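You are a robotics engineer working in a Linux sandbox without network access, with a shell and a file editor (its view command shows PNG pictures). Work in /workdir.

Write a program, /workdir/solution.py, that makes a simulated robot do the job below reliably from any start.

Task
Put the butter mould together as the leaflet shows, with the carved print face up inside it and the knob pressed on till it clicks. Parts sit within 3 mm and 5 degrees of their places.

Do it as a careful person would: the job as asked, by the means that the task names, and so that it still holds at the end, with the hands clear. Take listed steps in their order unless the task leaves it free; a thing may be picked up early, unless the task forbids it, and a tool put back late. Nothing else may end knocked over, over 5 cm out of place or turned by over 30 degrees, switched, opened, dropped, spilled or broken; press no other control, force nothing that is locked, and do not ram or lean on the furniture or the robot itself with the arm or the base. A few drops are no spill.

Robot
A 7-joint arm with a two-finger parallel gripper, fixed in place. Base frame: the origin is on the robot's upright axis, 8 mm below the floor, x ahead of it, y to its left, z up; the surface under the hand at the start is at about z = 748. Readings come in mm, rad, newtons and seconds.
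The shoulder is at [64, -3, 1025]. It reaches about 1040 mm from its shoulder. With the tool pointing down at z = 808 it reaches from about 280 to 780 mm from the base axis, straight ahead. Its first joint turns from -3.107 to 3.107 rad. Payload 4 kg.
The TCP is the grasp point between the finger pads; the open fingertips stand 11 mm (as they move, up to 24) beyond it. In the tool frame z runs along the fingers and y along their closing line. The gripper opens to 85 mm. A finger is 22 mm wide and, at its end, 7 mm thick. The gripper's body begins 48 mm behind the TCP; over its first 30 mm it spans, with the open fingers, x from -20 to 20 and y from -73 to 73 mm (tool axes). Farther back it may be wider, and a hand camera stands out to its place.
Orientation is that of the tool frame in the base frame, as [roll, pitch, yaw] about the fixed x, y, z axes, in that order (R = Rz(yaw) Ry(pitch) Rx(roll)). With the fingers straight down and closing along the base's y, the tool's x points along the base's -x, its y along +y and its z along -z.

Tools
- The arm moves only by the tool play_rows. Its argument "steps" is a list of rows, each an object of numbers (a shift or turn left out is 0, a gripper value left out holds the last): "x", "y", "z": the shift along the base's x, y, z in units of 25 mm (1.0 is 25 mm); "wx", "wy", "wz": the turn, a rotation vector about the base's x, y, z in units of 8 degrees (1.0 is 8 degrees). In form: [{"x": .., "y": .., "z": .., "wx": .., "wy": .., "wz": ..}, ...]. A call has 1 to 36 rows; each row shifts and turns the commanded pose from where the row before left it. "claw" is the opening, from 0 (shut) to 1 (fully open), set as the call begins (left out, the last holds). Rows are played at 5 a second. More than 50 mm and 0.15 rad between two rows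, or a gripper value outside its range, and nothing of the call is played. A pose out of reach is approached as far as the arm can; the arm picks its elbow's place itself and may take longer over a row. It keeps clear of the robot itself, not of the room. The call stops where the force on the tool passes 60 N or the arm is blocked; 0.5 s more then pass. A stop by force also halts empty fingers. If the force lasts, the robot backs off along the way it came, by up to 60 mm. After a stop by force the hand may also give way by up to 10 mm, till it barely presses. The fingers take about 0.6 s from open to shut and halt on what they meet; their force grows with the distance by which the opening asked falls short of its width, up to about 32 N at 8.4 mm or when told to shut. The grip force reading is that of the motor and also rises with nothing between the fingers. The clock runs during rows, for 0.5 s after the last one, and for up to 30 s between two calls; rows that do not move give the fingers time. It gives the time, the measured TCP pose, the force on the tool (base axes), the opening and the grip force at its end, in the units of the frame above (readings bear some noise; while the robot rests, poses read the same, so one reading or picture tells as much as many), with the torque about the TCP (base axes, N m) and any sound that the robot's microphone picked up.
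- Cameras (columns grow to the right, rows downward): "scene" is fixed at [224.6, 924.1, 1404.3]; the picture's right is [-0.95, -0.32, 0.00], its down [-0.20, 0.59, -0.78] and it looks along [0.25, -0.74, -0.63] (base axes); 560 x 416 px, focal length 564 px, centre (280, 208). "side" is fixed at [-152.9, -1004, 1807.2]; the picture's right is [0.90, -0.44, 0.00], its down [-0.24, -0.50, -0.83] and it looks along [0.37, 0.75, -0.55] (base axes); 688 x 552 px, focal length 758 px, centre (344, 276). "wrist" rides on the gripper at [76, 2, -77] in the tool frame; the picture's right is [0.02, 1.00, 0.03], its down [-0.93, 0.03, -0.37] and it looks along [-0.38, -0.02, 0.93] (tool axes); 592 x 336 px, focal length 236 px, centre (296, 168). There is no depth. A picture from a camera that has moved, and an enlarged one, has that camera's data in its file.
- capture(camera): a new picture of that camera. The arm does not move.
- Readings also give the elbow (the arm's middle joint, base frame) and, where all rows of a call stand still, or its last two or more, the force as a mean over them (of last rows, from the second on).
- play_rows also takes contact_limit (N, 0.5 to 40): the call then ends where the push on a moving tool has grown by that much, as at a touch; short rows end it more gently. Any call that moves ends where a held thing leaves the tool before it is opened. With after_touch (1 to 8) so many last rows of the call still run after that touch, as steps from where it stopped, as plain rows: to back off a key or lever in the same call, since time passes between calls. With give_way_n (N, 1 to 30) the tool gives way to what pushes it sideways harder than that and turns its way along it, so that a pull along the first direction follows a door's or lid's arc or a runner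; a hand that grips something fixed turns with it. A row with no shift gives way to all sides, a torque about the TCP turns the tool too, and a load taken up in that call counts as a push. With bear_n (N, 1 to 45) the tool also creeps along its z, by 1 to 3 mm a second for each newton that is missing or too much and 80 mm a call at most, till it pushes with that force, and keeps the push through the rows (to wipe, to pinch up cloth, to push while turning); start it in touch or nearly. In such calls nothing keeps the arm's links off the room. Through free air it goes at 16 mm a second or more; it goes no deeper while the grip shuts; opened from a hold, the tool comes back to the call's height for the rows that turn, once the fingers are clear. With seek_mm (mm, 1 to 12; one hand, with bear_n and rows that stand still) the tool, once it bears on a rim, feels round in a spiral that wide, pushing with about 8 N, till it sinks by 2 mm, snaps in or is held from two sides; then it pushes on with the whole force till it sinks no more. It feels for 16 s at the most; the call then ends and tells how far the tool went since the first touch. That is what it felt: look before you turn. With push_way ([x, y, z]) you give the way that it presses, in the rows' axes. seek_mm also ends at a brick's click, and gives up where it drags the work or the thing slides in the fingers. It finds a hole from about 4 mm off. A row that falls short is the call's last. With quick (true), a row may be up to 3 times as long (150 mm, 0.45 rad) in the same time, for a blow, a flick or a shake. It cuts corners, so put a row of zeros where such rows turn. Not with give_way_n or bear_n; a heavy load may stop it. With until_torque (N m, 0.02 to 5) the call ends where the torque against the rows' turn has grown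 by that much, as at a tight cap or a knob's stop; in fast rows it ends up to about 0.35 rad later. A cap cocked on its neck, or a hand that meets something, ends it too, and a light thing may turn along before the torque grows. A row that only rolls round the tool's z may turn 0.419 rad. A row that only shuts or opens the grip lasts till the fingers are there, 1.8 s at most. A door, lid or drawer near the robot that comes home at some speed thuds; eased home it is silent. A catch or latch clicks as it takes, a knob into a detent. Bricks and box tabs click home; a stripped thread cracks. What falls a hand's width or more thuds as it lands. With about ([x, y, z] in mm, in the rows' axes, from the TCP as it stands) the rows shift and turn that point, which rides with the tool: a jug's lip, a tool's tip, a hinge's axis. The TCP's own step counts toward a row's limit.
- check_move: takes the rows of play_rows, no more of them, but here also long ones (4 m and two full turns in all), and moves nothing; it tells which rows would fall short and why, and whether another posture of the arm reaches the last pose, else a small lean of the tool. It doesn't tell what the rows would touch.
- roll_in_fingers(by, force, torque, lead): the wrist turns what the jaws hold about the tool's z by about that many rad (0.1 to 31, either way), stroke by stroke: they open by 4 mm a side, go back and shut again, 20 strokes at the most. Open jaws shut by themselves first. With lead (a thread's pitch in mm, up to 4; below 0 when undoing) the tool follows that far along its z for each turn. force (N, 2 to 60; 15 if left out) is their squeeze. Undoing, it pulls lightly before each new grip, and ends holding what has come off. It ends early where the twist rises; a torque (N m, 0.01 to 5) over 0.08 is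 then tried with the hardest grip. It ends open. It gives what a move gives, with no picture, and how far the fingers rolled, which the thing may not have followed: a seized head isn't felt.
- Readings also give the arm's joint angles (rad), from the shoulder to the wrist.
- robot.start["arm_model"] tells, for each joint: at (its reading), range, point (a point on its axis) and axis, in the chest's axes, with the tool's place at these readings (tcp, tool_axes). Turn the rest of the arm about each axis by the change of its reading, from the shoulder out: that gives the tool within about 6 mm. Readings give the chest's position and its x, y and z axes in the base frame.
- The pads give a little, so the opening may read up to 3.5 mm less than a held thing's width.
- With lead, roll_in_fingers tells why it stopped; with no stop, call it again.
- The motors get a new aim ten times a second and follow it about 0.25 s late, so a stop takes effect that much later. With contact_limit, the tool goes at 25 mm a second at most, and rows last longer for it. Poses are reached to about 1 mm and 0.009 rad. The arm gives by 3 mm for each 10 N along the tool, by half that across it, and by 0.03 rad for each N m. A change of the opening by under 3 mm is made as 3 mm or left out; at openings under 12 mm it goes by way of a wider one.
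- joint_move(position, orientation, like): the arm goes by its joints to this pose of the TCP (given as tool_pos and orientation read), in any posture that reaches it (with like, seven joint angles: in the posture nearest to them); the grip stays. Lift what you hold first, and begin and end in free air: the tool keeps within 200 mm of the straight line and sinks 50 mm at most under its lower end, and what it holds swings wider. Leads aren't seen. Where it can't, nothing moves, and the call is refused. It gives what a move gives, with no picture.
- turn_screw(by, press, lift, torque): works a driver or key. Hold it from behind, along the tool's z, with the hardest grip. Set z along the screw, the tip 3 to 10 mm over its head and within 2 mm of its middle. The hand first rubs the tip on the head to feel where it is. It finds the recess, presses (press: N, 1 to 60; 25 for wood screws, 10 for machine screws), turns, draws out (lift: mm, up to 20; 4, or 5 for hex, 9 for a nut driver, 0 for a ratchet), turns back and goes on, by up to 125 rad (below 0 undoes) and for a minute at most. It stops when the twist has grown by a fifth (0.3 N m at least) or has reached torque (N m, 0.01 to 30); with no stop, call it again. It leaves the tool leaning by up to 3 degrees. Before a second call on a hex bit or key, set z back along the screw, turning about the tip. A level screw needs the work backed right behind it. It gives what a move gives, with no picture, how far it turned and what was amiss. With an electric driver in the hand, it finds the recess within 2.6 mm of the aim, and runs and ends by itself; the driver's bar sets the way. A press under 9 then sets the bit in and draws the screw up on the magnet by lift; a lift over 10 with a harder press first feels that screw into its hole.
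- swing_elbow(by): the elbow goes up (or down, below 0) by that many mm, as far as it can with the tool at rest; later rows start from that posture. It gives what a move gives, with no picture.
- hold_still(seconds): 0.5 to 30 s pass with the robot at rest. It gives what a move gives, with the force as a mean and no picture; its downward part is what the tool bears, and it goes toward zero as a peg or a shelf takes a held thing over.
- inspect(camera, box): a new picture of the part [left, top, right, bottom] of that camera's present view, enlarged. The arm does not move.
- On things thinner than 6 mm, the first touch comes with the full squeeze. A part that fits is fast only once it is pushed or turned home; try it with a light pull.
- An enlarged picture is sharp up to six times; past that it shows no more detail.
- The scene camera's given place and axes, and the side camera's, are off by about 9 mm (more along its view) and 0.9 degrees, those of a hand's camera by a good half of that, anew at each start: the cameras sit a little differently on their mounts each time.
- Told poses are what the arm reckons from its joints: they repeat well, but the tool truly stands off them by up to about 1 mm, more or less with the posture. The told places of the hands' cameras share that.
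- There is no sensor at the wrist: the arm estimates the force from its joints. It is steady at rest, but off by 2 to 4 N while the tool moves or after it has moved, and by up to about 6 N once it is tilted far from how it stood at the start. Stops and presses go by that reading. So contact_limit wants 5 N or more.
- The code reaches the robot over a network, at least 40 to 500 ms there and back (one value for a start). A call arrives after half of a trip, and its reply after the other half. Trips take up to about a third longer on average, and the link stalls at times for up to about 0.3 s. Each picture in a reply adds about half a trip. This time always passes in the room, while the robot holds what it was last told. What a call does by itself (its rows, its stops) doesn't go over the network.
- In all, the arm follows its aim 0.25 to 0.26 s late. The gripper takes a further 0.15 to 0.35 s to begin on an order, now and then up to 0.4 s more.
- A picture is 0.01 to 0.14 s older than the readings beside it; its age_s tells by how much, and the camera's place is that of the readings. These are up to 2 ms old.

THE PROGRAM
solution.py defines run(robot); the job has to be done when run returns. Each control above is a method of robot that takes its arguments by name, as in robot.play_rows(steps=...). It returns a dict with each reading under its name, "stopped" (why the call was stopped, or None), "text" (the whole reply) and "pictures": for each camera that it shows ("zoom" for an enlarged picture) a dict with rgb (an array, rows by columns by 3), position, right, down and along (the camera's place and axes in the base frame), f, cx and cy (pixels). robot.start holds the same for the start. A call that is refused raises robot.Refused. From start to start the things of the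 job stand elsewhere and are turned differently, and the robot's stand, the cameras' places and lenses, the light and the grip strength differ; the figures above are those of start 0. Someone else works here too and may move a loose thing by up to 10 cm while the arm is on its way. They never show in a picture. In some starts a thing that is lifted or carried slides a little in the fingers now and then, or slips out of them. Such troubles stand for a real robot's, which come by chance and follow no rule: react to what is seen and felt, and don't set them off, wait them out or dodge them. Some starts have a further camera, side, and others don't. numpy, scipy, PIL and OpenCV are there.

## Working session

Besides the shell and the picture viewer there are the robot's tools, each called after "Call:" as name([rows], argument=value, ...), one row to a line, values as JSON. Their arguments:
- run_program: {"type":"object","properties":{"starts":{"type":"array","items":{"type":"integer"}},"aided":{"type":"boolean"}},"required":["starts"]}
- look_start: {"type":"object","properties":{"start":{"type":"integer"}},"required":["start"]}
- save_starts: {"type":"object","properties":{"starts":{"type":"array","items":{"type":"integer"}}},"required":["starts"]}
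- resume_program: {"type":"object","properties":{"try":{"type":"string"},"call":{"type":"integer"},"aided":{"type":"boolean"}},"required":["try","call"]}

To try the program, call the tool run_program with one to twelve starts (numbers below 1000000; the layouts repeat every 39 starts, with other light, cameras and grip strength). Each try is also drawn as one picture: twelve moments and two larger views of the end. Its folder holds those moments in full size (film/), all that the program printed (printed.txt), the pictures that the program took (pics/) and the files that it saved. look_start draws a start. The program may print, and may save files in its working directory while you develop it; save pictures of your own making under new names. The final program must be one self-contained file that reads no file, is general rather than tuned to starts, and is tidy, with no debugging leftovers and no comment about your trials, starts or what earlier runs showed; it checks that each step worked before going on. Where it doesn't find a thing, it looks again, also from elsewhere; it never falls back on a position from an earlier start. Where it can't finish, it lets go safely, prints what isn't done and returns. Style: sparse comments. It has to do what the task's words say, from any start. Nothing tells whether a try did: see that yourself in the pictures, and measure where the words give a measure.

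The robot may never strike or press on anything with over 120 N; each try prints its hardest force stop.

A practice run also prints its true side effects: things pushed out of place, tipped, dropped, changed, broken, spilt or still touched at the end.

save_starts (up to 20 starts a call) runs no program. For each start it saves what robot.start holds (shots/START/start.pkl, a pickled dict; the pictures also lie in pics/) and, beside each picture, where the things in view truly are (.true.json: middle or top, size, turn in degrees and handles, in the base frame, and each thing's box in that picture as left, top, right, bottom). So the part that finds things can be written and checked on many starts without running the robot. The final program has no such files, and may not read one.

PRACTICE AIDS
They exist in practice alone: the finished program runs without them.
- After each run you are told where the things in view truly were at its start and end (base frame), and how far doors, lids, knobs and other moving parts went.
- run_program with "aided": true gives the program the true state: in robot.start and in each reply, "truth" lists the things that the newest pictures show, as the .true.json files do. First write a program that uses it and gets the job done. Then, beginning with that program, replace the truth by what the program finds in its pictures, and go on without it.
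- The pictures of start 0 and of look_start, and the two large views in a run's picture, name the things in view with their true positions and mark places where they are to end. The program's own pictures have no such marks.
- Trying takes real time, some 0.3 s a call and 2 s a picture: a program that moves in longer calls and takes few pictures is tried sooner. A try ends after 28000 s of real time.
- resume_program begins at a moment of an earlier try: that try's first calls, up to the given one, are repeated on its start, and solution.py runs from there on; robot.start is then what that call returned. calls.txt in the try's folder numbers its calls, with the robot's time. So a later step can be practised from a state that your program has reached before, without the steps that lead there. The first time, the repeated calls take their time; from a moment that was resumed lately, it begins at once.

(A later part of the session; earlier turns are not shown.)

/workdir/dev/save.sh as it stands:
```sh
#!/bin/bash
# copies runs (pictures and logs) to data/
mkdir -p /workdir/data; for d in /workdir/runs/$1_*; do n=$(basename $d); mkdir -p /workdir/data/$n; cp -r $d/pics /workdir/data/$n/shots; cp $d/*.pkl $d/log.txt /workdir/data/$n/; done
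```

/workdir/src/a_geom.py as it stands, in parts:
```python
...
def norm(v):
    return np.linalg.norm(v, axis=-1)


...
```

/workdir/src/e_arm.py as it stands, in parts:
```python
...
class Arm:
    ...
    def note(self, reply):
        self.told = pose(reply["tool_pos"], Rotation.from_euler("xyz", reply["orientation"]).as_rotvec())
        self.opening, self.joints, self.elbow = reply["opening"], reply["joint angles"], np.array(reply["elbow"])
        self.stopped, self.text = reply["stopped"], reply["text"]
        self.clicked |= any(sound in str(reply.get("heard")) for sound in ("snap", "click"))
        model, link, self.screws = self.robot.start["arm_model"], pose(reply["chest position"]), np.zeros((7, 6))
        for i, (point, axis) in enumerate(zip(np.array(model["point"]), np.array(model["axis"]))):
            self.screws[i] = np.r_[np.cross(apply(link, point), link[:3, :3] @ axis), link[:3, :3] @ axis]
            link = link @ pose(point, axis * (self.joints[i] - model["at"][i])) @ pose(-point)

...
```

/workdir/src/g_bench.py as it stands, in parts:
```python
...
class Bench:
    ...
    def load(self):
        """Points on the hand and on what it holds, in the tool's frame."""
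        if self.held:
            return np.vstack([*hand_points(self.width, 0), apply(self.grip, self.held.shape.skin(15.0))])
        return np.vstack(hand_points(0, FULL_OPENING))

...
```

```bash
cd /workdir && dev/save.sh 034; ls runs/034_start4027 runs/034_start4027/film | head -50; ls runs/034_start4027/pics | grep png | tr '\n' ' '; sed -n 25,75p runs/034_start4027/calls.txt | cut -c1-200
```

```text
runs/034_start4027:
calls.txt
film
film.png
pics
printed.txt
solution.py

runs/034_start4027/film:
00_0s.png
01_37s.png
02_60s.png
03_101s.png
04_140s.png
05_173s.png
06_219s.png
07_273s.png
08_341s.png
09_401s.png
10_500s.png
11_610s.png
000_scene.png 000_side.png 000_wrist.png 003_wrist.png 005_wrist.png 008_wrist.png 010_wrist.png 013_wrist.png 015_wrist.png 019_zoom.png 022_zoom.png 025_wrist.png 029_zoom.png 034_wrist.png 035_zoom.png 038_zoom.png 039_zoom.png 051_wrist.png 053_wrist.png 056_wrist.png 058_wrist.png 075_wrist.png 078_wrist.png 080_wrist.png 083_wrist.png 087_zoom.png 088_zoom.png 094_zoom.png 095_zoom.png 097_zoom.png 098_zoom.png 099_wrist.png 114_zoom.png 115_zoom.png 117_wrist.png 118_zoom.png 124_wrist.png 125_zoom.png 128_wrist.png 129_zoom.png 130_zoom.png 138_wrist.png 139_zoom.png 141_wrist.png 142_zoom.png 148_wrist.png 149_zoom.png 151_wrist.png 152_zoom.png 153_wrist.png 165_wrist.png 166_zoom.png 169_zoom.png 170_zoom.png 175_zoom.png 176_zoom.png 180_zoom.png 181_zoom.png 182_zoom.png 190_zoom.png 191_zoom.png 197_zoom.png 198_zoom.png 200_zoom.png 201_zoom.png 207_zoom.png 208_zoom.png 210_zoom.png 211_zoom.png 212_zoom.png 215_zoom.png 216_zoom.png 222_zoom.png 223_zoom.png 225_zoom.png 226_zoom.png 232_zoom.png 233_zoom.png 235_zoom.png 236_zoom.png 237_zoom.png 246_zoom.png 247_zoom.png 252_zoom.png 253_zoom.png 255_zoom.png 256_zoom.png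 261_zoom.png 262_zoom.png 265_zoom.png 266_zoom.png 267_zoom.png 271_zoom.png 272_zoom.png 276_zoom.png 277_zoom.png 279_zoom.png 280_zoom.png 286_zoom.png 287_zoom.png 289_zoom.png 290_zoom.png 291_zoom.png 294_zoom.png 295_zoom.png 301_zoom.png 302_zoom.png 304_zoom.png 305_zoom.png 310_zoom.png 311_zoom.png 313_zoom.png 315_zoom.png 316_zoom.png 323_zoom.png 324_zoom.png 332_zoom.png 334_zoom.png 336_zoom.png 338_zoom.png 25 64.1 s swing_elbow
26 64.5 s capture
27 89.4 s inspect
28 93.8 s play_rows
29 94.2 s inspect
30 94.8 s inspect
31 96.9 s play_rows
32 100.8 s play_rows
33 103.5 s play_rows
34 105.1 s play_rows
35 107.2 s play_rows
36 109.5 s play_rows
37 113.6 s play_rows
38 114.0 s capture
39 118.3 s play_rows
40 118.7 s capture
41 123.5 s play_rows
42 123.8 s capture
43 128.2 s play_rows
44 128.6 s capture
45 139.8 s play_rows
46 142.5 s play_rows
47 144.4 s play_rows
48 145.9 s play_rows
49 147.7 s play_rows
50 155.6 s play_rows
51 157.2 s play_rows
52 159.3 s play_rows
53 161.6 s play_rows
54 164.3 s play_rows
55 167.0 s play_rows
56 168.4 s play_rows
57 168.8 s capture
58 173.2 s play_rows
59 173.6 s capture
60 178.2 s play_rows
61 178.6 s capture
62 182.9 s play_rows
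63 183.3 s capture
64 195.5 s play_rows
65 197.6 s play_rows
66 198.0 s inspect
67 198.5 s inspect
68 200.6 s play_rows
69 204.5 s play_rows
70 206.6 s play_rows
71 208.5 s play_rows
72 208.9 s inspect
73 209.5 s inspect
74 213.7 s play_rows
75 214.1 s inspectcp: cannot stat '/workdir/runs/034_start4017/*.pkl': No such file or directory
cp: cannot stat '/workdir/runs/034_start4017/log.txt': No such file or directory
cp: cannot stat '/workdir/runs/034_start4018/*.pkl': No such file or directory
cp: cannot stat '/workdir/runs/034_start4018/log.txt': No such file or directory
cp: cannot stat '/workdir/runs/034_start4019/*.pkl': No such file or directory
cp: cannot stat '/workdir/runs/034_start4019/log.txt': No such file or directory
cp: cannot stat '/workdir/runs/034_start4020/*.pkl': No such file or directory
cp: cannot stat '/workdir/runs/034_start4020/log.txt': No such file or directory
cp: cannot stat '/workdir/runs/034_start4021/*.pkl': No such file or directory
cp: cannot stat '/workdir/runs/034_start4021/log.txt': No such file or directory
cp: cannot stat '/workdir/runs/034_start4022/*.pkl': No such file or directory
cp: cannot stat '/workdir/runs/034_start4022/log.txt': No such file or directory
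cp: cannot stat '/workdir/runs/034_start4023/*.pkl': No such file or directory
cp: cannot stat '/workdir/runs/034_start4023/log.txt': No such file or directory
cp: cannot stat '/workdir/runs/034_start4024/*.pkl': No such file or directory
cp: cannot stat '/workdir/runs/034_start4024/log.txt': No such file or directory
cp: cannot stat '/workdir/runs/034_start4025/*.pkl': No such file or directory
cp: cannot stat '/workdir/runs/034_start4025/log.txt': No such file or directory
cp: cannot stat '/workdir/runs/034_start4026/*.pkl': No such file or directory
cp: cannot stat '/workdir/runs/034_start4026/log.txt': No such file or directory
cp: cannot stat '/workdir/runs/034_start4027/*.pkl': No such file or directory
cp: cannot stat '/workdir/runs/034_start4027/log.txt': No such file or directory
cp: cannot stat '/workdir/runs/034_start4028/*.pkl': No such file or directory
cp: cannot stat '/workdir/runs/034_start4028/log.txt': No such file or directory
```

View /workdir/runs/034_start4027/film.png

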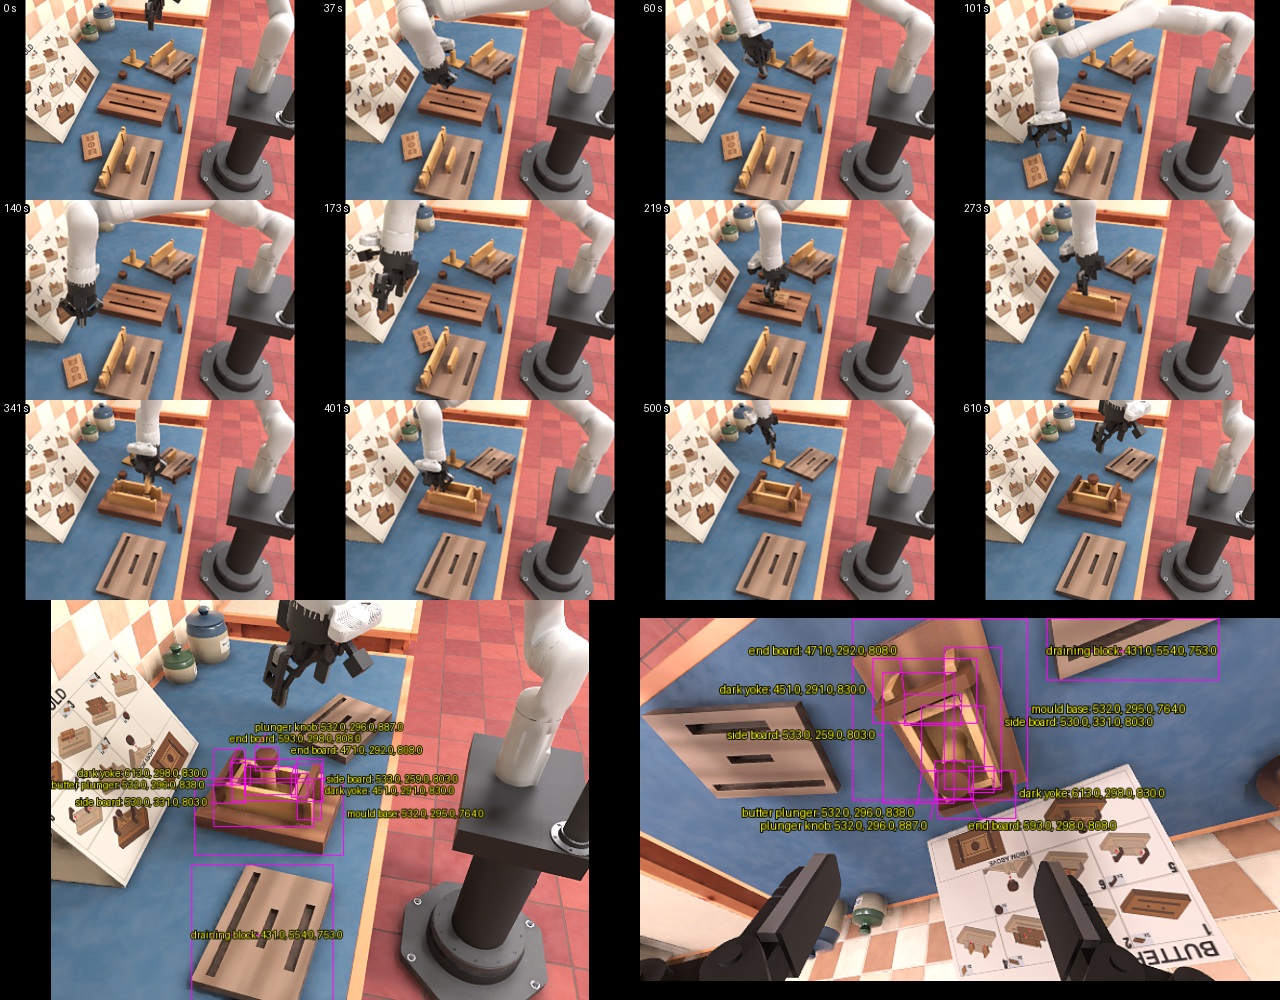

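View /workdir/runs/034_start4017/film.png

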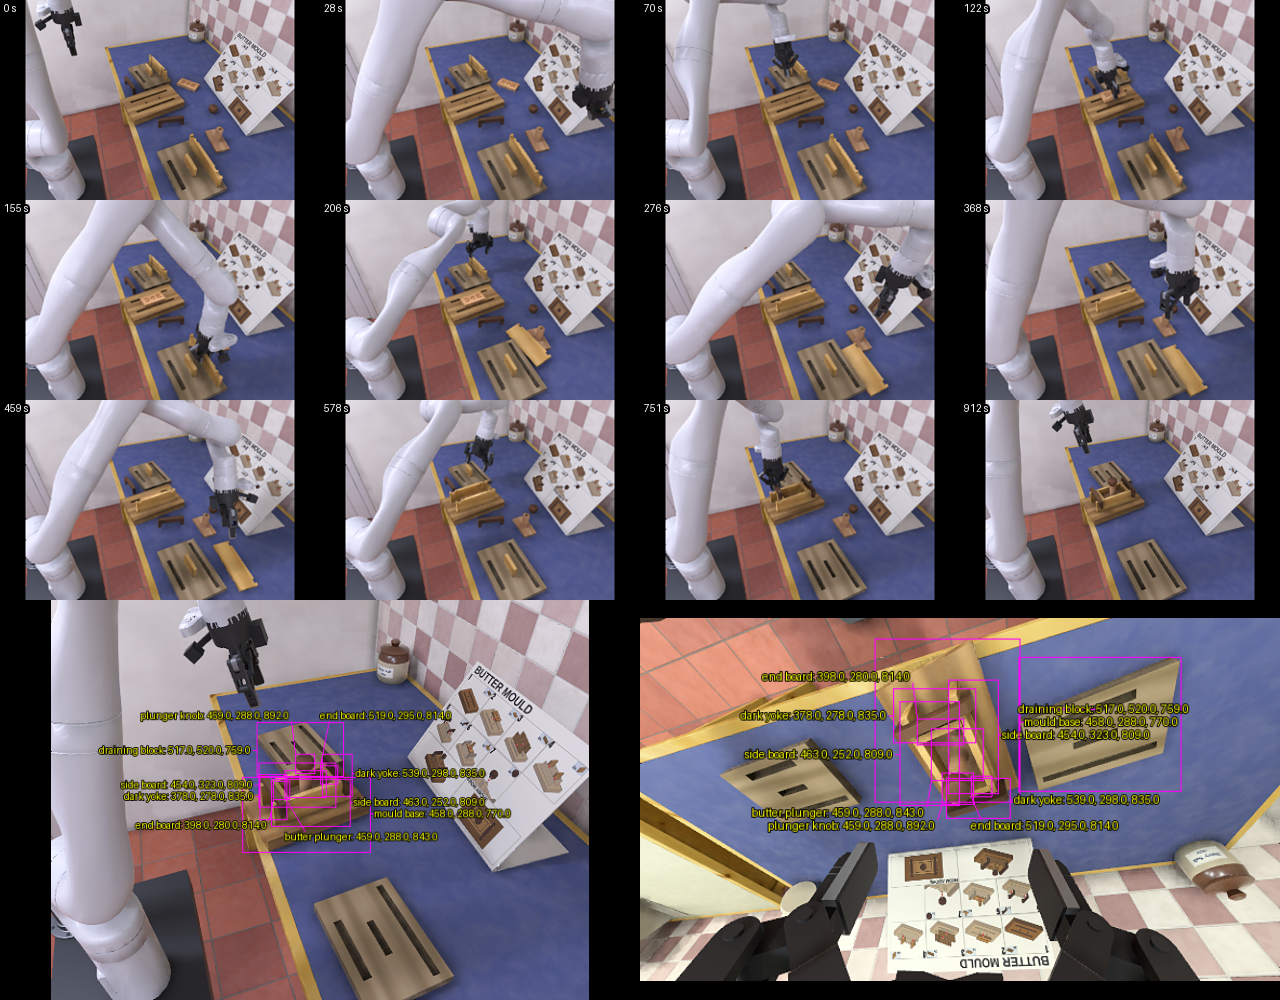

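```bash
cd /workdir && cat > dev/ends034.txt <<'E'
4017 458 288 770 7 | 458 287 792 -173 | 463 252 809 7 | 519 295 814 -83 | 378 278 835 98 | 454 323 809 -173 | 398 280 814 -83 | 539 298 835 97 | 459 288 843 7 | 459 288 892 0
4018 561 112 754 84 | 561 113 776 84 | 525 116 793 -96 | 568 173 798 -6 | 570 192 820 -6 | 597 108 793 84 | 554 51 798 -6 | 552 31 820 -6 | 562 113 827 -96 | 562 113 876 0
4019 497 197 770 -86 | 497 198 792 -86 | 533 199 809 94 | 492 258 814 4 | 491 278 835 -176 | 461 194 809 -86 | 501 136 814 -176 | 503 116 835 4 | 498 197 843 94 | 498 197 892 0
4020 450 115 760 -92 | 451 115 782 88 | 487 113 799 88 | 452 175 804 178 | 453 195 826 -2 | 414 116 799 -92 | 448 54 804 -2 | 448 34 826 178 | 452 115 834 88 | 452 115 882 0
4021 487 158 763 -85 | 487 157 785 -85 | 523 160 802 95 | 482 218 807 -175 | 480 238 829 -175 | 451 154 802 -85 | 492 97 807 -175 | 494 77 829 5 | 488 158 837 -85 | 488 158 885 0
4022 537 168 764 -84 | 537 168 786 96 | 573 171 804 96 | 530 228 808 6 | 544 87 830 6 | 501 164 803 -84 | 542 107 808 6 | 529 248 830 6 | 538 168 838 96 | 538 168 887 0
4023 489 155 762 -73 | 489 155 784 107 | 524 165 801 107 | 471 213 806 18 | 466 232 827 17 | 455 143 801 -73 | 508 96 806 -163 | 514 77 827 -163 | 491 155 835 -73 | 491 155 884 0
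4024 454 188 758 -82 | 454 189 780 -82 | 490 193 797 98 | 445 248 802 8 | 442 268 824 8 | 418 183 797 -82 | 463 128 802 -172 | 466 108 824 -172 | 455 188 832 -82 | 455 188 881 0
4025 524 197 767 -101 | 525 197 789 79 | 560 190 807 79 | 536 257 811 -11 | 540 276 833 -11 | 489 204 807 -101 | 512 137 811 169 | 509 117 833 -11 | 526 197 841 -101 | 526 197 890 0
4026 498 59 753 -4 | 498 59 775 177 | 496 23 792 -4 | 437 63 797 87 | 417 64 819 -93 | 500 95 792 176 | 559 55 797 -93 | 579 54 819 -93 | 498 59 827 176 | 498 59 876 0
4027 532 295 764 3 | 533 295 786 -177 | 533 259 803 2 | 471 292 808 92 | 451 291 830 -87 | 530 331 803 -177 | 593 298 808 92 | 613 298 830 93 | 532 296 838 3 | 532 296 887 0
4028 433 149 755 -75 | 434 150 777 105 | 468 159 794 105 | 418 209 799 15 | 413 228 821 -165 | 399 140 794 -75 | 449 91 799 -165 | 454 71 821 15 | 434 150 829 -75 | 434 150 877 0
E
cat > dev/ends.py <<'E'
import sys, numpy as np
want=[('print',0,0,22,0),('side',0,36,39,0),('end',61,0,44,90),('yoke',81,0,65.5,90),('side',0,36,39,0),('end',61,0,44,90),('yoke',81,0,65.5,90),('plunger',0,0,73.5,0),('knob',0,0,122,None)]
for l in open(sys.argv[1]):
    s,r=l.split(' ',1); v=np.array([[float(x) for x in p.split()] for p in r.split('|')]); b=v[0]; a=np.radians(b[3]); out=[]
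    for (k,x,y,z,t),p in zip(want,v[1:]):
        d=p[:3]-b[:3]; u,w=d[0]*np.cos(a)+d[1]*np.sin(a),-d[0]*np.sin(a)+d[1]*np.cos(a)
        ang=0 if t is None else abs((p[3]-b[3]-t+90)%180-90)
        if k=='side': ang=abs((p[3]-b[3]-(180 if w>0 else 0)+180)%360-180)
        out.append((np.linalg.norm([abs(u)-x,abs(w)-y,d[2]-z]),ang,k))
    print(s,'worst %.1f mm (%s), %.0f deg'%(max(out)[0],max(out)[2],max(o[1] for o in out)))
E
python3 dev/ends.py dev/ends034.txt
cat > dev/faces.py <<'E'
import sys, glob, json, numpy as np, cv2
tiles=[]
for l in open(sys.argv[2]):
    s,r=l.split(' ',1); b=[float(x) for x in r.split('|')[0].split()]; a=np.radians(b[3])
    R=np.array([[np.cos(a),-np.sin(a),0],[np.sin(a),np.cos(a),0],[0,0,1]])
    u,v=np.meshgrid(np.linspace(-80,80,320),np.linspace(50,-50,200)); P=np.stack([u,v,0*u+30],-1)@R.T+b[:3]
    cands=[]
    fs=sorted(glob.glob(f'runs/{sys.argv[1]}_start{s}/pics/*.png'))
    for f in fs[len(fs)//5:int(len(fs)*.8)]:
        c=json.load(open(f[:-4]+'.json')); L=(P-c['position'])@np.array([c['right'],c['down'],c['along']]).T
        if L[...,2].min()<30 or L[...,2].mean()>330: continue
        im=cv2.imread(f); uv=L[...,:2]/L[...,2:]*c['f']+(c['cx'],c['cy'])
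        if uv[60:140,60:260].min()<0 or uv[60:140,60:260,0].max()>im.shape[1] or uv[60:140,60:260,1].max()>im.shape[0]: continue
        t=cv2.remap(im,np.float32(uv),None,cv2.INTER_LINEAR); g=np.float32(t[65:135,70:250]).mean(2)
        cands.append((np.median(np.abs(g-cv2.GaussianBlur(g,(0,0),6))),f,t))
    _,f,t=max(cands,key=lambda c:c[0]); cv2.putText(t,s+' '+f.split('/')[-1],(4,14),0,.45,(0,255,255),1); tiles.append(t)
tiles+=[0*tiles[0]]*(-len(tiles)%4)
cv2.imwrite('/tmp/faces.png',np.vstack([np.hstack(tiles[i:i+4]) for i in range(0,len(tiles),4)]))
E
cat runs/034_start4017/pics/000_wrist.json | head -c 600; python3 dev/faces.py 034 dev/ends034.txt
```

```text
4017 worst 1.1 mm (plunger), 1 deg
4018 worst 1.5 mm (plunger), 0 deg
4019 worst 1.1 mm (plunger), 0 deg
4020 worst 2.1 mm (plunger), 0 deg
4021 worst 1.1 mm (side), 0 deg
4022 worst 1.6 mm (yoke), 0 deg
4023 worst 2.1 mm (plunger), 1 deg
4024 worst 1.4 mm (knob), 0 deg
4025 worst 2.2 mm (knob), 0 deg
4026 worst 1.0 mm (knob), 1 deg
4027 worst 1.4 mm (knob), 1 deg
4028 worst 1.5 mm (plunger), 0 deg
{"position": [96.7, 382.2, 1142.5], "right": [-0.0388, 0.9993, -0.0001], "down": [0.8867, 0.0345, 0.4611], "along": [0.4608, 0.0179, -0.8874], "f": 204.2, "cx": 296.0, "cy": 168.0, "age_s": 0.04}
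```

View /tmp/faces.png

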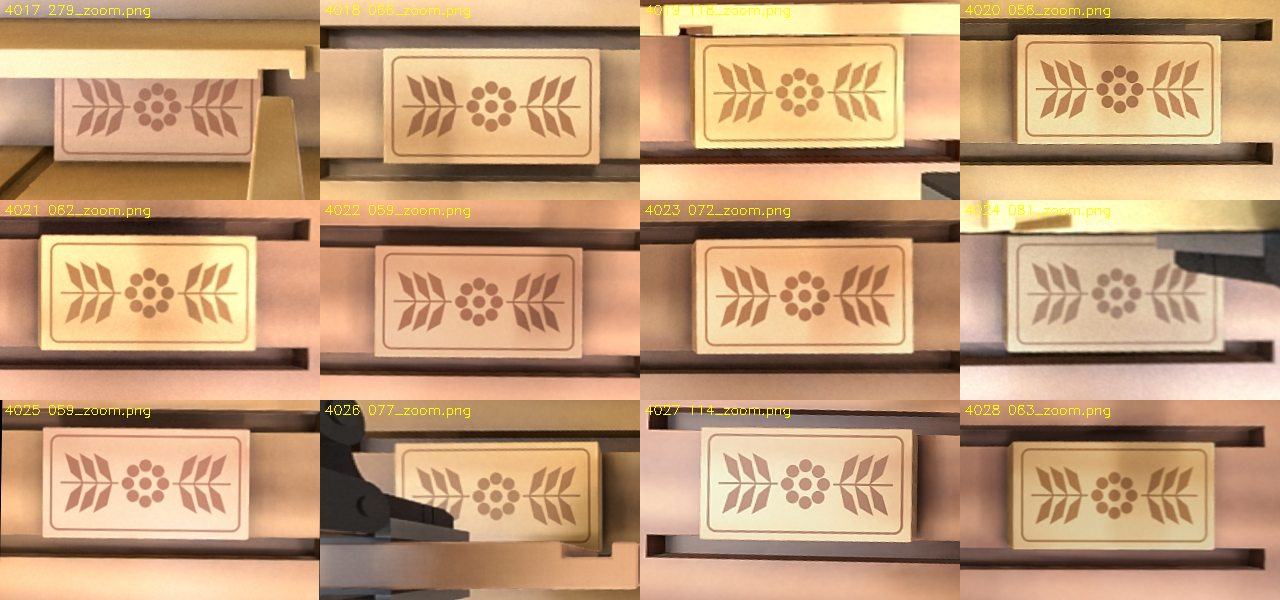

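Call:
run_program(starts=[4029,4030,4031,4032,4033,4034,4035,4036,4037,4038,4039,4040])

```text
start 4029: the program ran to its end; ended at 549 s after 280 calls; force stops 0; side effects: none; picture: runs/035_start4029/film.png
truly, at the start (base frame, mm): mould base middle [636.0, 147.0, 769.0], turned 2.0 degrees; carved print middle [714.0, 416.0, 755.0], turned -40.0 degrees; side board middle [609.0, 462.0, 791.0], turned 92.0 degrees; end board middle [554.0, 460.0, 786.0], turned 92.0 degrees; dark yoke middle [421.0, 445.0, 770.0], turned 44.0 degrees; side board middle [651.0, -123.0, 791.0], turned -88.0 degrees; end board middle [596.0, -125.0, 786.0], turned 92.0 degrees; dark yoke middle [478.0, -120.0, 770.0], turned 100.0 degrees; butter plunger middle [761.0, -139.0, 790.0], turned 24.0 degrees; plunger knob middle [453.0, 279.0, 763.0], turned -18.0 degrees; draining block middle [596.0, -125.0, 758.0], turned -88.0 degrees; draining block middle [554.0, 460.0, 758.0], turned -88.0 degrees
truly, at the end (base frame, mm): mould base middle [636.0, 147.0, 769.0], turned 2.0 degrees; carved print middle [636.0, 147.0, 791.0], turned 2.0 degrees; side board middle [634.0, 183.0, 808.0], turned -178.0 degrees; end board middle [575.0, 145.0, 813.0], turned 92.0 degrees; dark yoke middle [555.0, 144.0, 834.0], turned 92.0 degrees; side board middle [637.0, 111.0, 808.0], turned 2.0 degrees; end board middle [697.0, 150.0, 813.0], turned -88.0 degrees; dark yoke middle [717.0, 150.0, 834.0], turned -88.0 degrees; butter plunger middle [635.0, 148.0, 842.0], turned 2.0 degrees; plunger knob middle [635.0, 148.0, 891.0], turned -53.0 degrees; draining block middle [596.0, -125.0, 758.0], turned -88.0 degrees; leaflet middle [916.0, 211.0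, 879.0], turned -91.0 degrees
The butter mould is assembled and the knob has clicked.

start 4030: the program ran to its end; ended at 643 s after 307 calls; force stops 0; side effects: none; picture: runs/035_start4030/film.png
truly, at the start (base frame, mm): mould base middle [491.0, 204.0, 760.0], turned 1.0 degrees; carved print middle [679.0, 312.0, 746.0], turned -41.0 degrees; side board middle [550.0, 474.0, 782.0], turned 91.0 degrees; end board middle [495.0, 473.0, 777.0], turned -88.0 degrees; dark yoke middle [653.0, 443.0, 761.0], turned 129.0 degrees; side board middle [585.0, -118.0, 782.0], turned -92.0 degrees; end board middle [530.0, -116.0, 777.0], turned 88.0 degrees; dark yoke middle [467.0, 24.0, 761.0], turned -132.0 degrees; butter plunger middle [699.0, -111.0, 781.0], turned 82.0 degrees; plunger knob middle [647.0, 95.0, 754.0], turned -2.0 degrees; draining block middle [495.0, 473.0, 749.0], turned -89.0 degrees
truly, at the end (base frame, mm): mould base middle [491.0, 204.0, 760.0], turned 1.0 degrees; carved print middle [491.0, 203.0, 782.0], turned 1.0 degrees; side board middle [492.0, 167.0, 799.0], turned 1.0 degrees; end board middle [553.0, 204.0, 804.0], turned -89.0 degrees; dark yoke middle [572.0, 205.0, 826.0], turned -89.0 degrees; side board middle [491.0, 240.0, 799.0], turned -179.0 degrees; end board middle [430.0, 202.0, 804.0], turned -89.0 degrees; dark yoke middle [410.0, 202.0, 826.0], turned -89.0 degrees; butter plunger middle [492.0, 204.0, 833.0], turned -180.0 degrees; plunger knob middle [492.0, 204.0, 882.0], turned 26.0 degrees; draining block middle [530.0, -116.0, 749.0], turned -92.0 degrees
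Looking again: the side board didn't lie well in the fingers.
The butter mould is assembled and the knob has clicked.

start 4031: the program ran to its end; ended at 551 s after 297 calls; force stops 0; side effects: none; picture: runs/035_start4031/film.png
truly, at the start (base frame, mm): mould base middle [578.0, 133.0, 770.0], turned -80.0 degrees; carved print middle [736.0, 169.0, 756.0], turned 24.0 degrees; side board middle [726.0, 420.0, 792.0], turned 86.0 degrees; end board middle [671.0, 424.0, 787.0], turned 86.0 degrees; dark yoke middle [475.0, 365.0, 772.0], turned 52.0 degrees; side board middle [676.0, -127.0, 792.0], turned -52.0 degrees; end board middle [633.0, -161.0, 787.0], turned 128.0 degrees; dark yoke middle [456.0, 7.0, 772.0], turned -119.0 degrees; butter plunger middle [751.0, 70.0, 792.0], turned 3.0 degrees; plunger knob middle [447.0, 172.0, 764.0], turned -30.0 degrees; draining block middle [633.0, -161.0, 759.0], turned -52.0 degrees
truly, at the end (base frame, mm): mould base middle [578.0, 133.0, 770.0], turned -80.0 degrees; carved print middle [578.0, 133.0, 792.0], turned 100.0 degrees; side board middle [543.0, 127.0, 809.0], turned -80.0 degrees; end board middle [568.0, 193.0, 814.0], turned 10.0 degrees; dark yoke middle [564.0, 213.0, 836.0], turned 10.0 degrees; side board middle [614.0, 139.0, 809.0], turned 100.0 degrees; end board middle [589.0, 73.0, 814.0], turned -170.0 degrees; dark yoke middle [593.0, 53.0, 836.0], turned -170.0 degrees; butter plunger middle [580.0, 133.0, 844.0], turned -80.0 degrees; plunger knob middle [580.0, 133.0, 893.0], turned -91.0 degrees; draining block middle [632.0, -161.0, 759.0], turned -52.0 degrees
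Looking again: the side board didn't lie well in the fingers.
Looking again: the plunger isn't where it was.
The butter mould is assembled and the knob has clicked.

start 4032: the program ran to its end; ended at 482 s after 274 calls; force stops 0; side effects: none; picture: runs/035_start4032/film.png
truly, at the start (base frame, mm): mould base middle [468.0, 96.0, 760.0], turned -81.0 degrees; carved print middle [641.0, 177.0, 746.0], turned 107.0 degrees; side board middle [600.0, 358.0, 782.0], turned 71.0 degrees; end board middle [548.0, 376.0, 777.0], turned 71.0 degrees; dark yoke middle [370.0, 250.0, 762.0], turned -125.0 degrees; side board middle [556.0, -215.0, 782.0], turned -107.0 degrees; end board middle [503.0, -199.0, 777.0], turned 73.0 degrees; dark yoke middle [336.0, -98.0, 762.0], turned 142.0 degrees; butter plunger middle [616.0, -3.0, 782.0], turned 77.0 degrees; plunger knob middle [715.0, 291.0, 754.0], turned 10.0 degrees; draining block middle [548.0, 376.0, 749.0], turned -109.0 degrees
truly, at the end (base frame, mm): mould base middle [468.0, 96.0, 760.0], turned -81.0 degrees; carved print middle [468.0, 96.0, 782.0], turned -81.0 degrees; side board middle [504.0, 101.0, 799.0], turned 99.0 degrees; end board middle [459.0, 156.0, 804.0], turned 9.0 degrees; dark yoke middle [456.0, 176.0, 826.0], turned -171.0 degrees; side board middle [432.0, 90.0, 799.0], turned -81.0 degrees; end board middle [478.0, 35.0, 804.0], turned -171.0 degrees; dark yoke middle [480.0, 16.0, 826.0], turned -171.0 degrees; butter plunger middle [469.0, 96.0, 834.0], turned 99.0 degrees; plunger knob middle [469.0, 96.0, 882.0], turned -18.0 degrees; draining block middle [503.0, -199.0, 749.0], turned -107.0 degrees; leaflet middle [797.0, -54.0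, 871.0], turned -93.0 degrees
The butter mould is assembled and the knob has clicked.

start 4033: the program ran to its end; ended at 520 s after 267 calls; force stops 0; side effects: none; picture: runs/035_start4033/film.png
truly, at the start (base frame, mm): mould base middle [573.0, 174.0, 752.0], turned -110.0 degrees; carved print middle [750.0, 239.0, 738.0], turned 76.0 degrees; side board middle [731.0, 462.0, 774.0], turned 67.0 degrees; end board middle [680.0, 483.0, 769.0], turned 67.0 degrees; dark yoke middle [480.0, 383.0, 754.0], turned -84.0 degrees; side board middle [588.0, -106.0, 774.0], turned -106.0 degrees; end board middle [535.0, -90.0, 769.0], turned 74.0 degrees; dark yoke middle [431.0, -25.0, 754.0], turned -109.0 degrees; butter plunger middle [730.0, 67.0, 774.0], turned -85.0 degrees; plunger knob middle [697.0, -124.0, 746.0], turned 22.0 degrees
truly, at the end (base frame, mm): mould base middle [573.0, 174.0, 752.0], turned -110.0 degrees; carved print middle [573.0, 174.0, 774.0], turned 70.0 degrees; side board middle [607.0, 162.0, 791.0], turned 70.0 degrees; end board middle [594.0, 232.0, 796.0], turned -20.0 degrees; dark yoke middle [601.0, 250.0, 818.0], turned 160.0 degrees; side board middle [539.0, 186.0, 791.0], turned -110.0 degrees; end board middle [552.0, 117.0, 796.0], turned -20.0 degrees; dark yoke middle [546.0, 98.0, 818.0], turned 160.0 degrees; butter plunger middle [575.0, 174.0, 826.0], turned -110.0 degrees; plunger knob middle [575.0, 174.0, 874.0], turned 52.0 degrees; draining block middle [535.0, -90.0, 741.0], turned -106.0 degrees
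The butter mould is assembled and the knob has clicked.

start 4034: the program ran to its end; ended at 551 s after 288 calls; force stops 0; side effects: none; picture: runs/035_start4034/film.png
truly, at the start (base frame, mm): mould base middle [438.0, 158.0, 769.0], turned -73.0 degrees; carved print middle [647.0, 200.0, 755.0], turned 85.0 degrees; side board middle [452.0, 474.0, 791.0], turned 97.0 degrees; end board middle [398.0, 467.0, 786.0], turned 97.0 degrees; dark yoke middle [568.0, 338.0, 771.0], turned -88.0 degrees; side board middle [486.0, -145.0, 791.0], turned -90.0 degrees; end board middle [431.0, -145.0, 786.0], turned 90.0 degrees; dark yoke middle [308.0, -110.0, 754.0], turned 99.0 degrees; butter plunger middle [572.0, -54.0, 791.0], turned 73.0 degrees; plunger knob middle [633.0, 104.0, 763.0], turned -127.0 degrees; draining block middle [431.0, -145.0, 758.0], turned -90.0 degrees
truly, at the end (base frame, mm): mould base middle [439.0, 158.0, 769.0], turned -73.0 degrees; carved print middle [439.0, 158.0, 791.0], turned 107.0 degrees; side board middle [474.0, 168.0, 808.0], turned 107.0 degrees; end board middle [421.0, 216.0, 813.0], turned 17.0 degrees; dark yoke middle [416.0, 236.0, 835.0], turned -163.0 degrees; side board middle [404.0, 147.0, 808.0], turned -73.0 degrees; end board middle [457.0, 99.0, 813.0], turned -163.0 degrees; dark yoke middle [463.0, 80.0, 835.0], turned -163.0 degrees; butter plunger middle [440.0, 158.0, 843.0], turned 107.0 degrees; plunger knob middle [440.0, 158.0, 891.0], turned -130.0 degrees; draining block middle [398.0, 467.0, 758.0], turned -83.0 degrees
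The butter mould is assembled and the knob has clicked.

start 4035: the program ran to its end; ended at 546 s after 283 calls; force stops 0; side effects: none; picture: runs/035_start4035/film.png
truly, at the start (base frame, mm): mould base middle [469.0, 287.0, 761.0], turned -102.0 degrees; carved print middle [636.0, 142.0, 747.0], turned 94.0 degrees; side board middle [539.0, 606.0, 783.0], turned 132.0 degrees; end board middle [498.0, 570.0, 778.0], turned 132.0 degrees; dark yoke middle [332.0, 585.0, 763.0], turned 69.0 degrees; side board middle [559.0, -34.0, 783.0], turned -86.0 degrees; end board middle [505.0, -37.0, 778.0], turned 94.0 degrees; dark yoke middle [364.0, -42.0, 763.0], turned 136.0 degrees; butter plunger middle [744.0, 77.0, 783.0], turned -95.0 degrees; plunger knob middle [344.0, 381.0, 755.0], turned -170.0 degrees
truly, at the end (base frame, mm): mould base middle [469.0, 287.0, 761.0], turned -102.0 degrees; carved print middle [470.0, 287.0, 783.0], turned 77.0 degrees; side board middle [434.0, 295.0, 800.0], turned -102.0 degrees; end board middle [483.0, 347.0, 805.0], turned -13.0 degrees; dark yoke middle [487.0, 366.0, 827.0], turned -13.0 degrees; side board middle [505.0, 279.0, 800.0], turned 78.0 degrees; end board middle [456.0, 227.0, 805.0], turned 168.0 degrees; dark yoke middle [452.0, 208.0, 827.0], turned 167.0 degrees; butter plunger middle [470.0, 287.0, 835.0], turned 77.0 degrees; plunger knob middle [470.0, 287.0, 883.0], turned 174.0 degrees; draining block middle [505.0, -37.0, 750.0], turned -86.0 degrees
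The butter mould is assembled and the knob has clicked.

start 4036: the program ran to its end; ended at 425 s after 265 calls; force stops 0; side effects: none; picture: runs/035_start4036/film.png
truly, at the start (base frame, mm): mould base middle [535.0, 19.0, 754.0], turned -100.0 degrees; carved print middle [707.0, 103.0, 740.0], turned -81.0 degrees; side board middle [543.0, 311.0, 776.0], turned 91.0 degrees; end board middle [488.0, 310.0, 771.0], turned 91.0 degrees; dark yoke middle [433.0, 309.0, 764.0], turned 91.0 degrees; side board middle [534.0, -281.0, 776.0], turned -112.0 degrees; end board middle [483.0, -261.0, 771.0], turned -113.0 degrees; dark yoke middle [385.0, -122.0, 755.0], turned -106.0 degrees; butter plunger middle [701.0, -270.0, 775.0], turned 146.0 degrees; plunger knob middle [649.0, -37.0, 748.0], turned -3.0 degrees; draining block middle [483.0, -261.0, 743.0], turned -112.0 degrees
truly, at the end (base frame, mm): mould base middle [535.0, 19.0, 754.0], turned -100.0 degrees; carved print middle [534.0, 19.0, 776.0], turned -100.0 degrees; side board middle [571.0, 13.0, 793.0], turned 80.0 degrees; end board middle [545.0, 80.0, 798.0], turned -10.0 degrees; dark yoke middle [549.0, 99.0, 819.0], turned -10.0 degrees; side board middle [499.0, 26.0, 793.0], turned -100.0 degrees; end board middle [524.0, -40.0, 798.0], turned -10.0 degrees; dark yoke middle [521.0, -60.0, 819.0], turned -10.0 degrees; butter plunger middle [536.0, 20.0, 827.0], turned -100.0 degrees; plunger knob middle [536.0, 20.0, 876.0], turned -11.0 degrees; draining block middle [488.0, 310.0, 743.0], turned -89.0 degrees
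The butter mould is assembled and the knob has clicked.

start 4037: the program ran to its end; ended at 539 s after 272 calls; force stops 0; side effects: none; picture: runs/035_start4037/film.png
truly, at the start (base frame, mm): mould base middle [563.0, 4.0, 755.0], turned -91.0 degrees; carved print middle [736.0, 181.0, 741.0], turned 6.0 degrees; side board middle [599.0, 329.0, 777.0], turned 81.0 degrees; end board middle [545.0, 338.0, 772.0], turned 81.0 degrees; dark yoke middle [438.0, 68.0, 757.0], turned -66.0 degrees; side board middle [600.0, -299.0, 777.0], turned -96.0 degrees; end board middle [546.0, -293.0, 772.0], turned 84.0 degrees; dark yoke middle [491.0, -288.0, 766.0], turned 84.0 degrees; butter plunger middle [760.0, -202.0, 777.0], turned -129.0 degrees; plunger knob middle [431.0, -30.0, 749.0], turned -12.0 degrees; draining block middle [546.0, -293.0, 744.0], turned -96.0 degrees; draining block middle [545.0, 338.0, 744.0], turned -99.0 degrees
truly, at the end (base frame, mm): mould base middle [563.0, 4.0, 755.0], turned -91.0 degrees; carved print middle [564.0, 4.0, 777.0], turned 89.0 degrees; side board middle [600.0, 3.0, 794.0], turned 89.0 degrees; end board middle [565.0, 65.0, 799.0], turned -2.0 degrees; dark yoke middle [566.0, 85.0, 821.0], turned -2.0 degrees; side board middle [528.0, 5.0, 794.0], turned -91.0 degrees; end board middle [562.0, -57.0, 799.0], turned 178.0 degrees; dark yoke middle [562.0, -77.0, 821.0], turned 179.0 degrees; butter plunger middle [565.0, 4.0, 829.0], turned 89.0 degrees; plunger knob middle [565.0, 4.0, 877.0], turned -79.0 degrees; draining block middle [545.0, 338.0, 744.0], turned -99.0 degrees
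The butter mould is assembled and the knob has clicked.

start 4038: the program ran to its end; ended at 476 s after 286 calls; force stops 0; side effects: none; picture: runs/035_start4038/film.png
truly, at the start (base frame, mm): mould base middle [591.0, 196.0, 761.0], turned 80.0 degrees; carved print middle [763.0, 114.0, 747.0], turned -115.0 degrees; side board middle [770.0, 485.0, 783.0], turned 80.0 degrees; end board middle [716.0, 494.0, 778.0], turned 80.0 degrees; dark yoke middle [533.0, 497.0, 762.0], turned 100.0 degrees; side board middle [636.0, -105.0, 783.0], turned -91.0 degrees; end board middle [581.0, -104.0, 778.0], turned 89.0 degrees; dark yoke middle [464.0, -42.0, 762.0], turned 92.0 degrees; butter plunger middle [738.0, -101.0, 782.0], turned 101.0 degrees; plunger knob middle [446.0, 199.0, 755.0], turned -9.0 degrees; draining block middle [581.0, -104.0, 750.0], turned -91.0 degrees
truly, at the end (base frame, mm): mould base middle [591.0, 196.0, 761.0], turned 80.0 degrees; carved print middle [591.0, 197.0, 783.0], turned -100.0 degrees; side board middle [555.0, 203.0, 800.0], turned -100.0 degrees; end board middle [601.0, 257.0, 805.0], turned -10.0 degrees; dark yoke middle [605.0, 276.0, 826.0], turned -10.0 degrees; side board middle [627.0, 191.0, 800.0], turned 80.0 degrees; end board middle [580.0, 136.0, 805.0], turned 170.0 degrees; dark yoke middle [577.0, 117.0, 826.0], turned 170.0 degrees; butter plunger middle [591.0, 197.0, 834.0], turned -100.0 degrees; plunger knob middle [591.0, 197.0, 883.0], turned -38.0 degrees; draining block middle [716.0, 494.0, 750.0], turned -100.0 degrees
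The butter mould is assembled and the knob has clicked.

start 4039: the program ran to its end; ended at 444 s after 284 calls; force stops 0; side effects: none; picture: runs/035_start4039/film.png
truly, at the start (base frame, mm): mould base middle [510.0, 154.0, 768.0], turned -88.0 degrees; carved print middle [619.0, 401.0, 754.0], turned -113.0 degrees; side board middle [523.0, 498.0, 790.0], turned 97.0 degrees; end board middle [468.0, 492.0, 785.0], turned 97.0 degrees; dark yoke middle [365.0, 253.0, 769.0], turned 101.0 degrees; side board middle [503.0, -118.0, 790.0], turned -99.0 degrees; end board middle [449.0, -110.0, 785.0], turned 81.0 degrees; dark yoke middle [364.0, 121.0, 769.0], turned 99.0 degrees; butter plunger middle [652.0, -95.0, 789.0], turned -72.0 degrees; plunger knob middle [663.0, 137.0, 762.0], turned 101.0 degrees; draining block middle [449.0, -110.0, 757.0], turned -99.0 degrees
truly, at the end (base frame, mm): mould base middle [510.0, 154.0, 768.0], turned -88.0 degrees; carved print middle [510.0, 154.0, 790.0], turned -88.0 degrees; side board middle [546.0, 155.0, 807.0], turned 92.0 degrees; end board middle [508.0, 215.0, 812.0], turned 2.0 degrees; dark yoke middle [507.0, 235.0, 833.0], turned 2.0 degrees; side board middle [474.0, 153.0, 807.0], turned -88.0 degrees; end board middle [513.0, 93.0, 812.0], turned -178.0 degrees; dark yoke middle [513.0, 73.0, 833.0], turned 2.0 degrees; butter plunger middle [511.0, 154.0, 841.0], turned -88.0 degrees; plunger knob middle [511.0, 154.0, 890.0], turned 98.0 degrees; draining block middle [468.0, 492.0, 757.0], turned -83.0 degrees
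The butter mould is assembled and the knob has clicked.

start 4040: the program ran to its end; ended at 537 s after 293 calls; force stops 0; side effects: none; picture: runs/035_start4040/film.png
truly, at the start (base frame, mm): mould base middle [499.0, 136.0, 756.0], turned -93.0 degrees; carved print middle [613.0, 363.0, 742.0], turned 83.0 degrees; side board middle [472.0, 421.0, 778.0], turned 91.0 degrees; end board middle [417.0, 420.0, 773.0], turned 91.0 degrees; dark yoke middle [346.0, 165.0, 757.0], turned -133.0 degrees; side board middle [535.0, -135.0, 778.0], turned -96.0 degrees; end board middle [481.0, -129.0, 773.0], turned 84.0 degrees; dark yoke middle [369.0, -125.0, 757.0], turned -106.0 degrees; butter plunger middle [702.0, -163.0, 777.0], turned -32.0 degrees; plunger knob middle [640.0, -43.0, 750.0], turned 164.0 degrees; draining block middle [481.0, -129.0, 745.0], turned -96.0 degrees; leaflet middle [838.0, 192.0, 866.0], turned -78.0 degrees; draining block middle [417.0, 420.0, 745.0], turned -89.0 degrees
truly, at the end (base frame, mm): mould base middle [499.0, 136.0, 756.0], turned -93.0 degrees; carved print middle [500.0, 135.0, 778.0], turned 87.0 degrees; side board middle [535.0, 133.0, 795.0], turned 87.0 degrees; end board middle [502.0, 196.0, 800.0], turned -3.0 degrees; dark yoke middle [504.0, 216.0, 821.0], turned 177.0 degrees; side board middle [463.0, 137.0, 795.0], turned -93.0 degrees; end board middle [496.0, 74.0, 800.0], turned 177.0 degrees; dark yoke middle [495.0, 55.0, 821.0], turned -3.0 degrees; butter plunger middle [501.0, 136.0, 829.0], turned -93.0 degrees; plunger knob middle [501.0, 136.0, 878.0], turned -169.0 degrees; draining block middle [481.0, -129.0, 745.0], turned -96.0 degrees
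The butter mould is assembled and the knob has clicked.
```

```bash
cd /workdir && cp solution.py old/solution_034_clean.py && cat > dev/ends035.txt <<'E'
4029 636 147 769 2 | 636 147 791 2 | 634 183 808 -178 | 575 145 813 92 | 555 144 834 92 | 637 111 808 2 | 697 150 813 -88 | 717 150 834 -88 | 635 148 842 2 | 635 148 891 0
4030 491 204 760 1 | 491 203 782 1 | 492 167 799 1 | 553 204 804 -89 | 572 205 826 -89 | 491 240 799 -179 | 430 202 804 -89 | 410 202 826 -89 | 492 204 833 -180 | 492 204 882 0
4031 578 133 770 -80 | 578 133 792 100 | 543 127 809 -80 | 568 193 814 10 | 564 213 836 10 | 614 139 809 100 | 589 73 814 -170 | 593 53 836 -170 | 580 133 844 -80 | 580 133 893 0
4032 468 96 760 -81 | 468 96 782 -81 | 504 101 799 99 | 459 156 804 9 | 456 176 826 -171 | 432 90 799 -81 | 478 35 804 -171 | 480 16 826 -171 | 469 96 834 99 | 469 96 882 0
4033 573 174 752 -110 | 573 174 774 70 | 607 162 791 70 | 594 232 796 -20 | 601 250 818 160 | 539 186 791 -110 | 552 117 796 -20 | 546 98 818 160 | 575 174 826 -110 | 575 174 874 0
4034 439 158 769 -73 | 439 158 791 107 | 474 168 808 107 | 421 216 813 17 | 416 236 835 -163 | 404 147 808 -73 | 457 99 813 -163 | 463 80 835 -163 | 440 158 843 107 | 440 158 891 0
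4035 469 287 761 -102 | 470 287 783 77 | 434 295 800 -102 | 483 347 805 -13 | 487 366 827 -13 | 505 279 800 78 | 456 227 805 168 | 452 208 827 167 | 470 287 835 77 | 470 287 883 0
4036 535 19 754 -100 | 534 19 776 -100 | 571 13 793 80 | 545 80 798 -10 | 549 99 819 -10 | 499 26 793 -100 | 524 -40 798 -10 | 521 -60 819 -10 | 536 20 827 -100 | 536 20 876 0
4037 563 4 755 -91 | 564 4 777 89 | 600 3 794 89 | 565 65 799 -2 | 566 85 821 -2 | 528 5 794 -91 | 562 -57 799 178 | 562 -77 821 179 | 565 4 829 89 | 565 4 877 0
4038 591 196 761 80 | 591 197 783 -100 | 555 203 800 -100 | 601 257 805 -10 | 605 276 826 -10 | 627 191 800 80 | 580 136 805 170 | 577 117 826 170 | 591 197 834 -100 | 591 197 883 0
4039 510 154 768 -88 | 510 154 790 -88 | 546 155 807 92 | 508 215 812 2 | 507 235 833 2 | 474 153 807 -88 | 513 93 812 -178 | 513 73 833 2 | 511 154 841 -88 | 511 154 890 0
4040 499 136 756 -93 | 500 135 778 87 | 535 133 795 87 | 502 196 800 -3 | 504 216 821 177 | 463 137 795 -93 | 496 74 800 177 | 495 55 821 -3 | 501 136 829 -93 | 501 136 878 0
E
python3 dev/ends.py dev/ends035.txt; python3 dev/faces.py 035 dev/ends035.txt
```

```text
4029 worst 1.5 mm (plunger), 0 deg
4030 worst 1.5 mm (end), 1 deg
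4031 worst 2.2 mm (knob), 0 deg
4032 worst 1.1 mm (plunger), 0 deg
4033 worst 2.1 mm (plunger), 0 deg
4034 worst 1.1 mm (plunger), 0 deg
4035 worst 1.4 mm (end), 1 deg
4036 worst 1.5 mm (plunger), 0 deg
4037 worst 2.1 mm (plunger), 1 deg
4038 worst 1.4 mm (side), 0 deg
4039 worst 1.1 mm (plunger), 0 deg
4040 worst 2.1 mm (plunger), 0 deg
```

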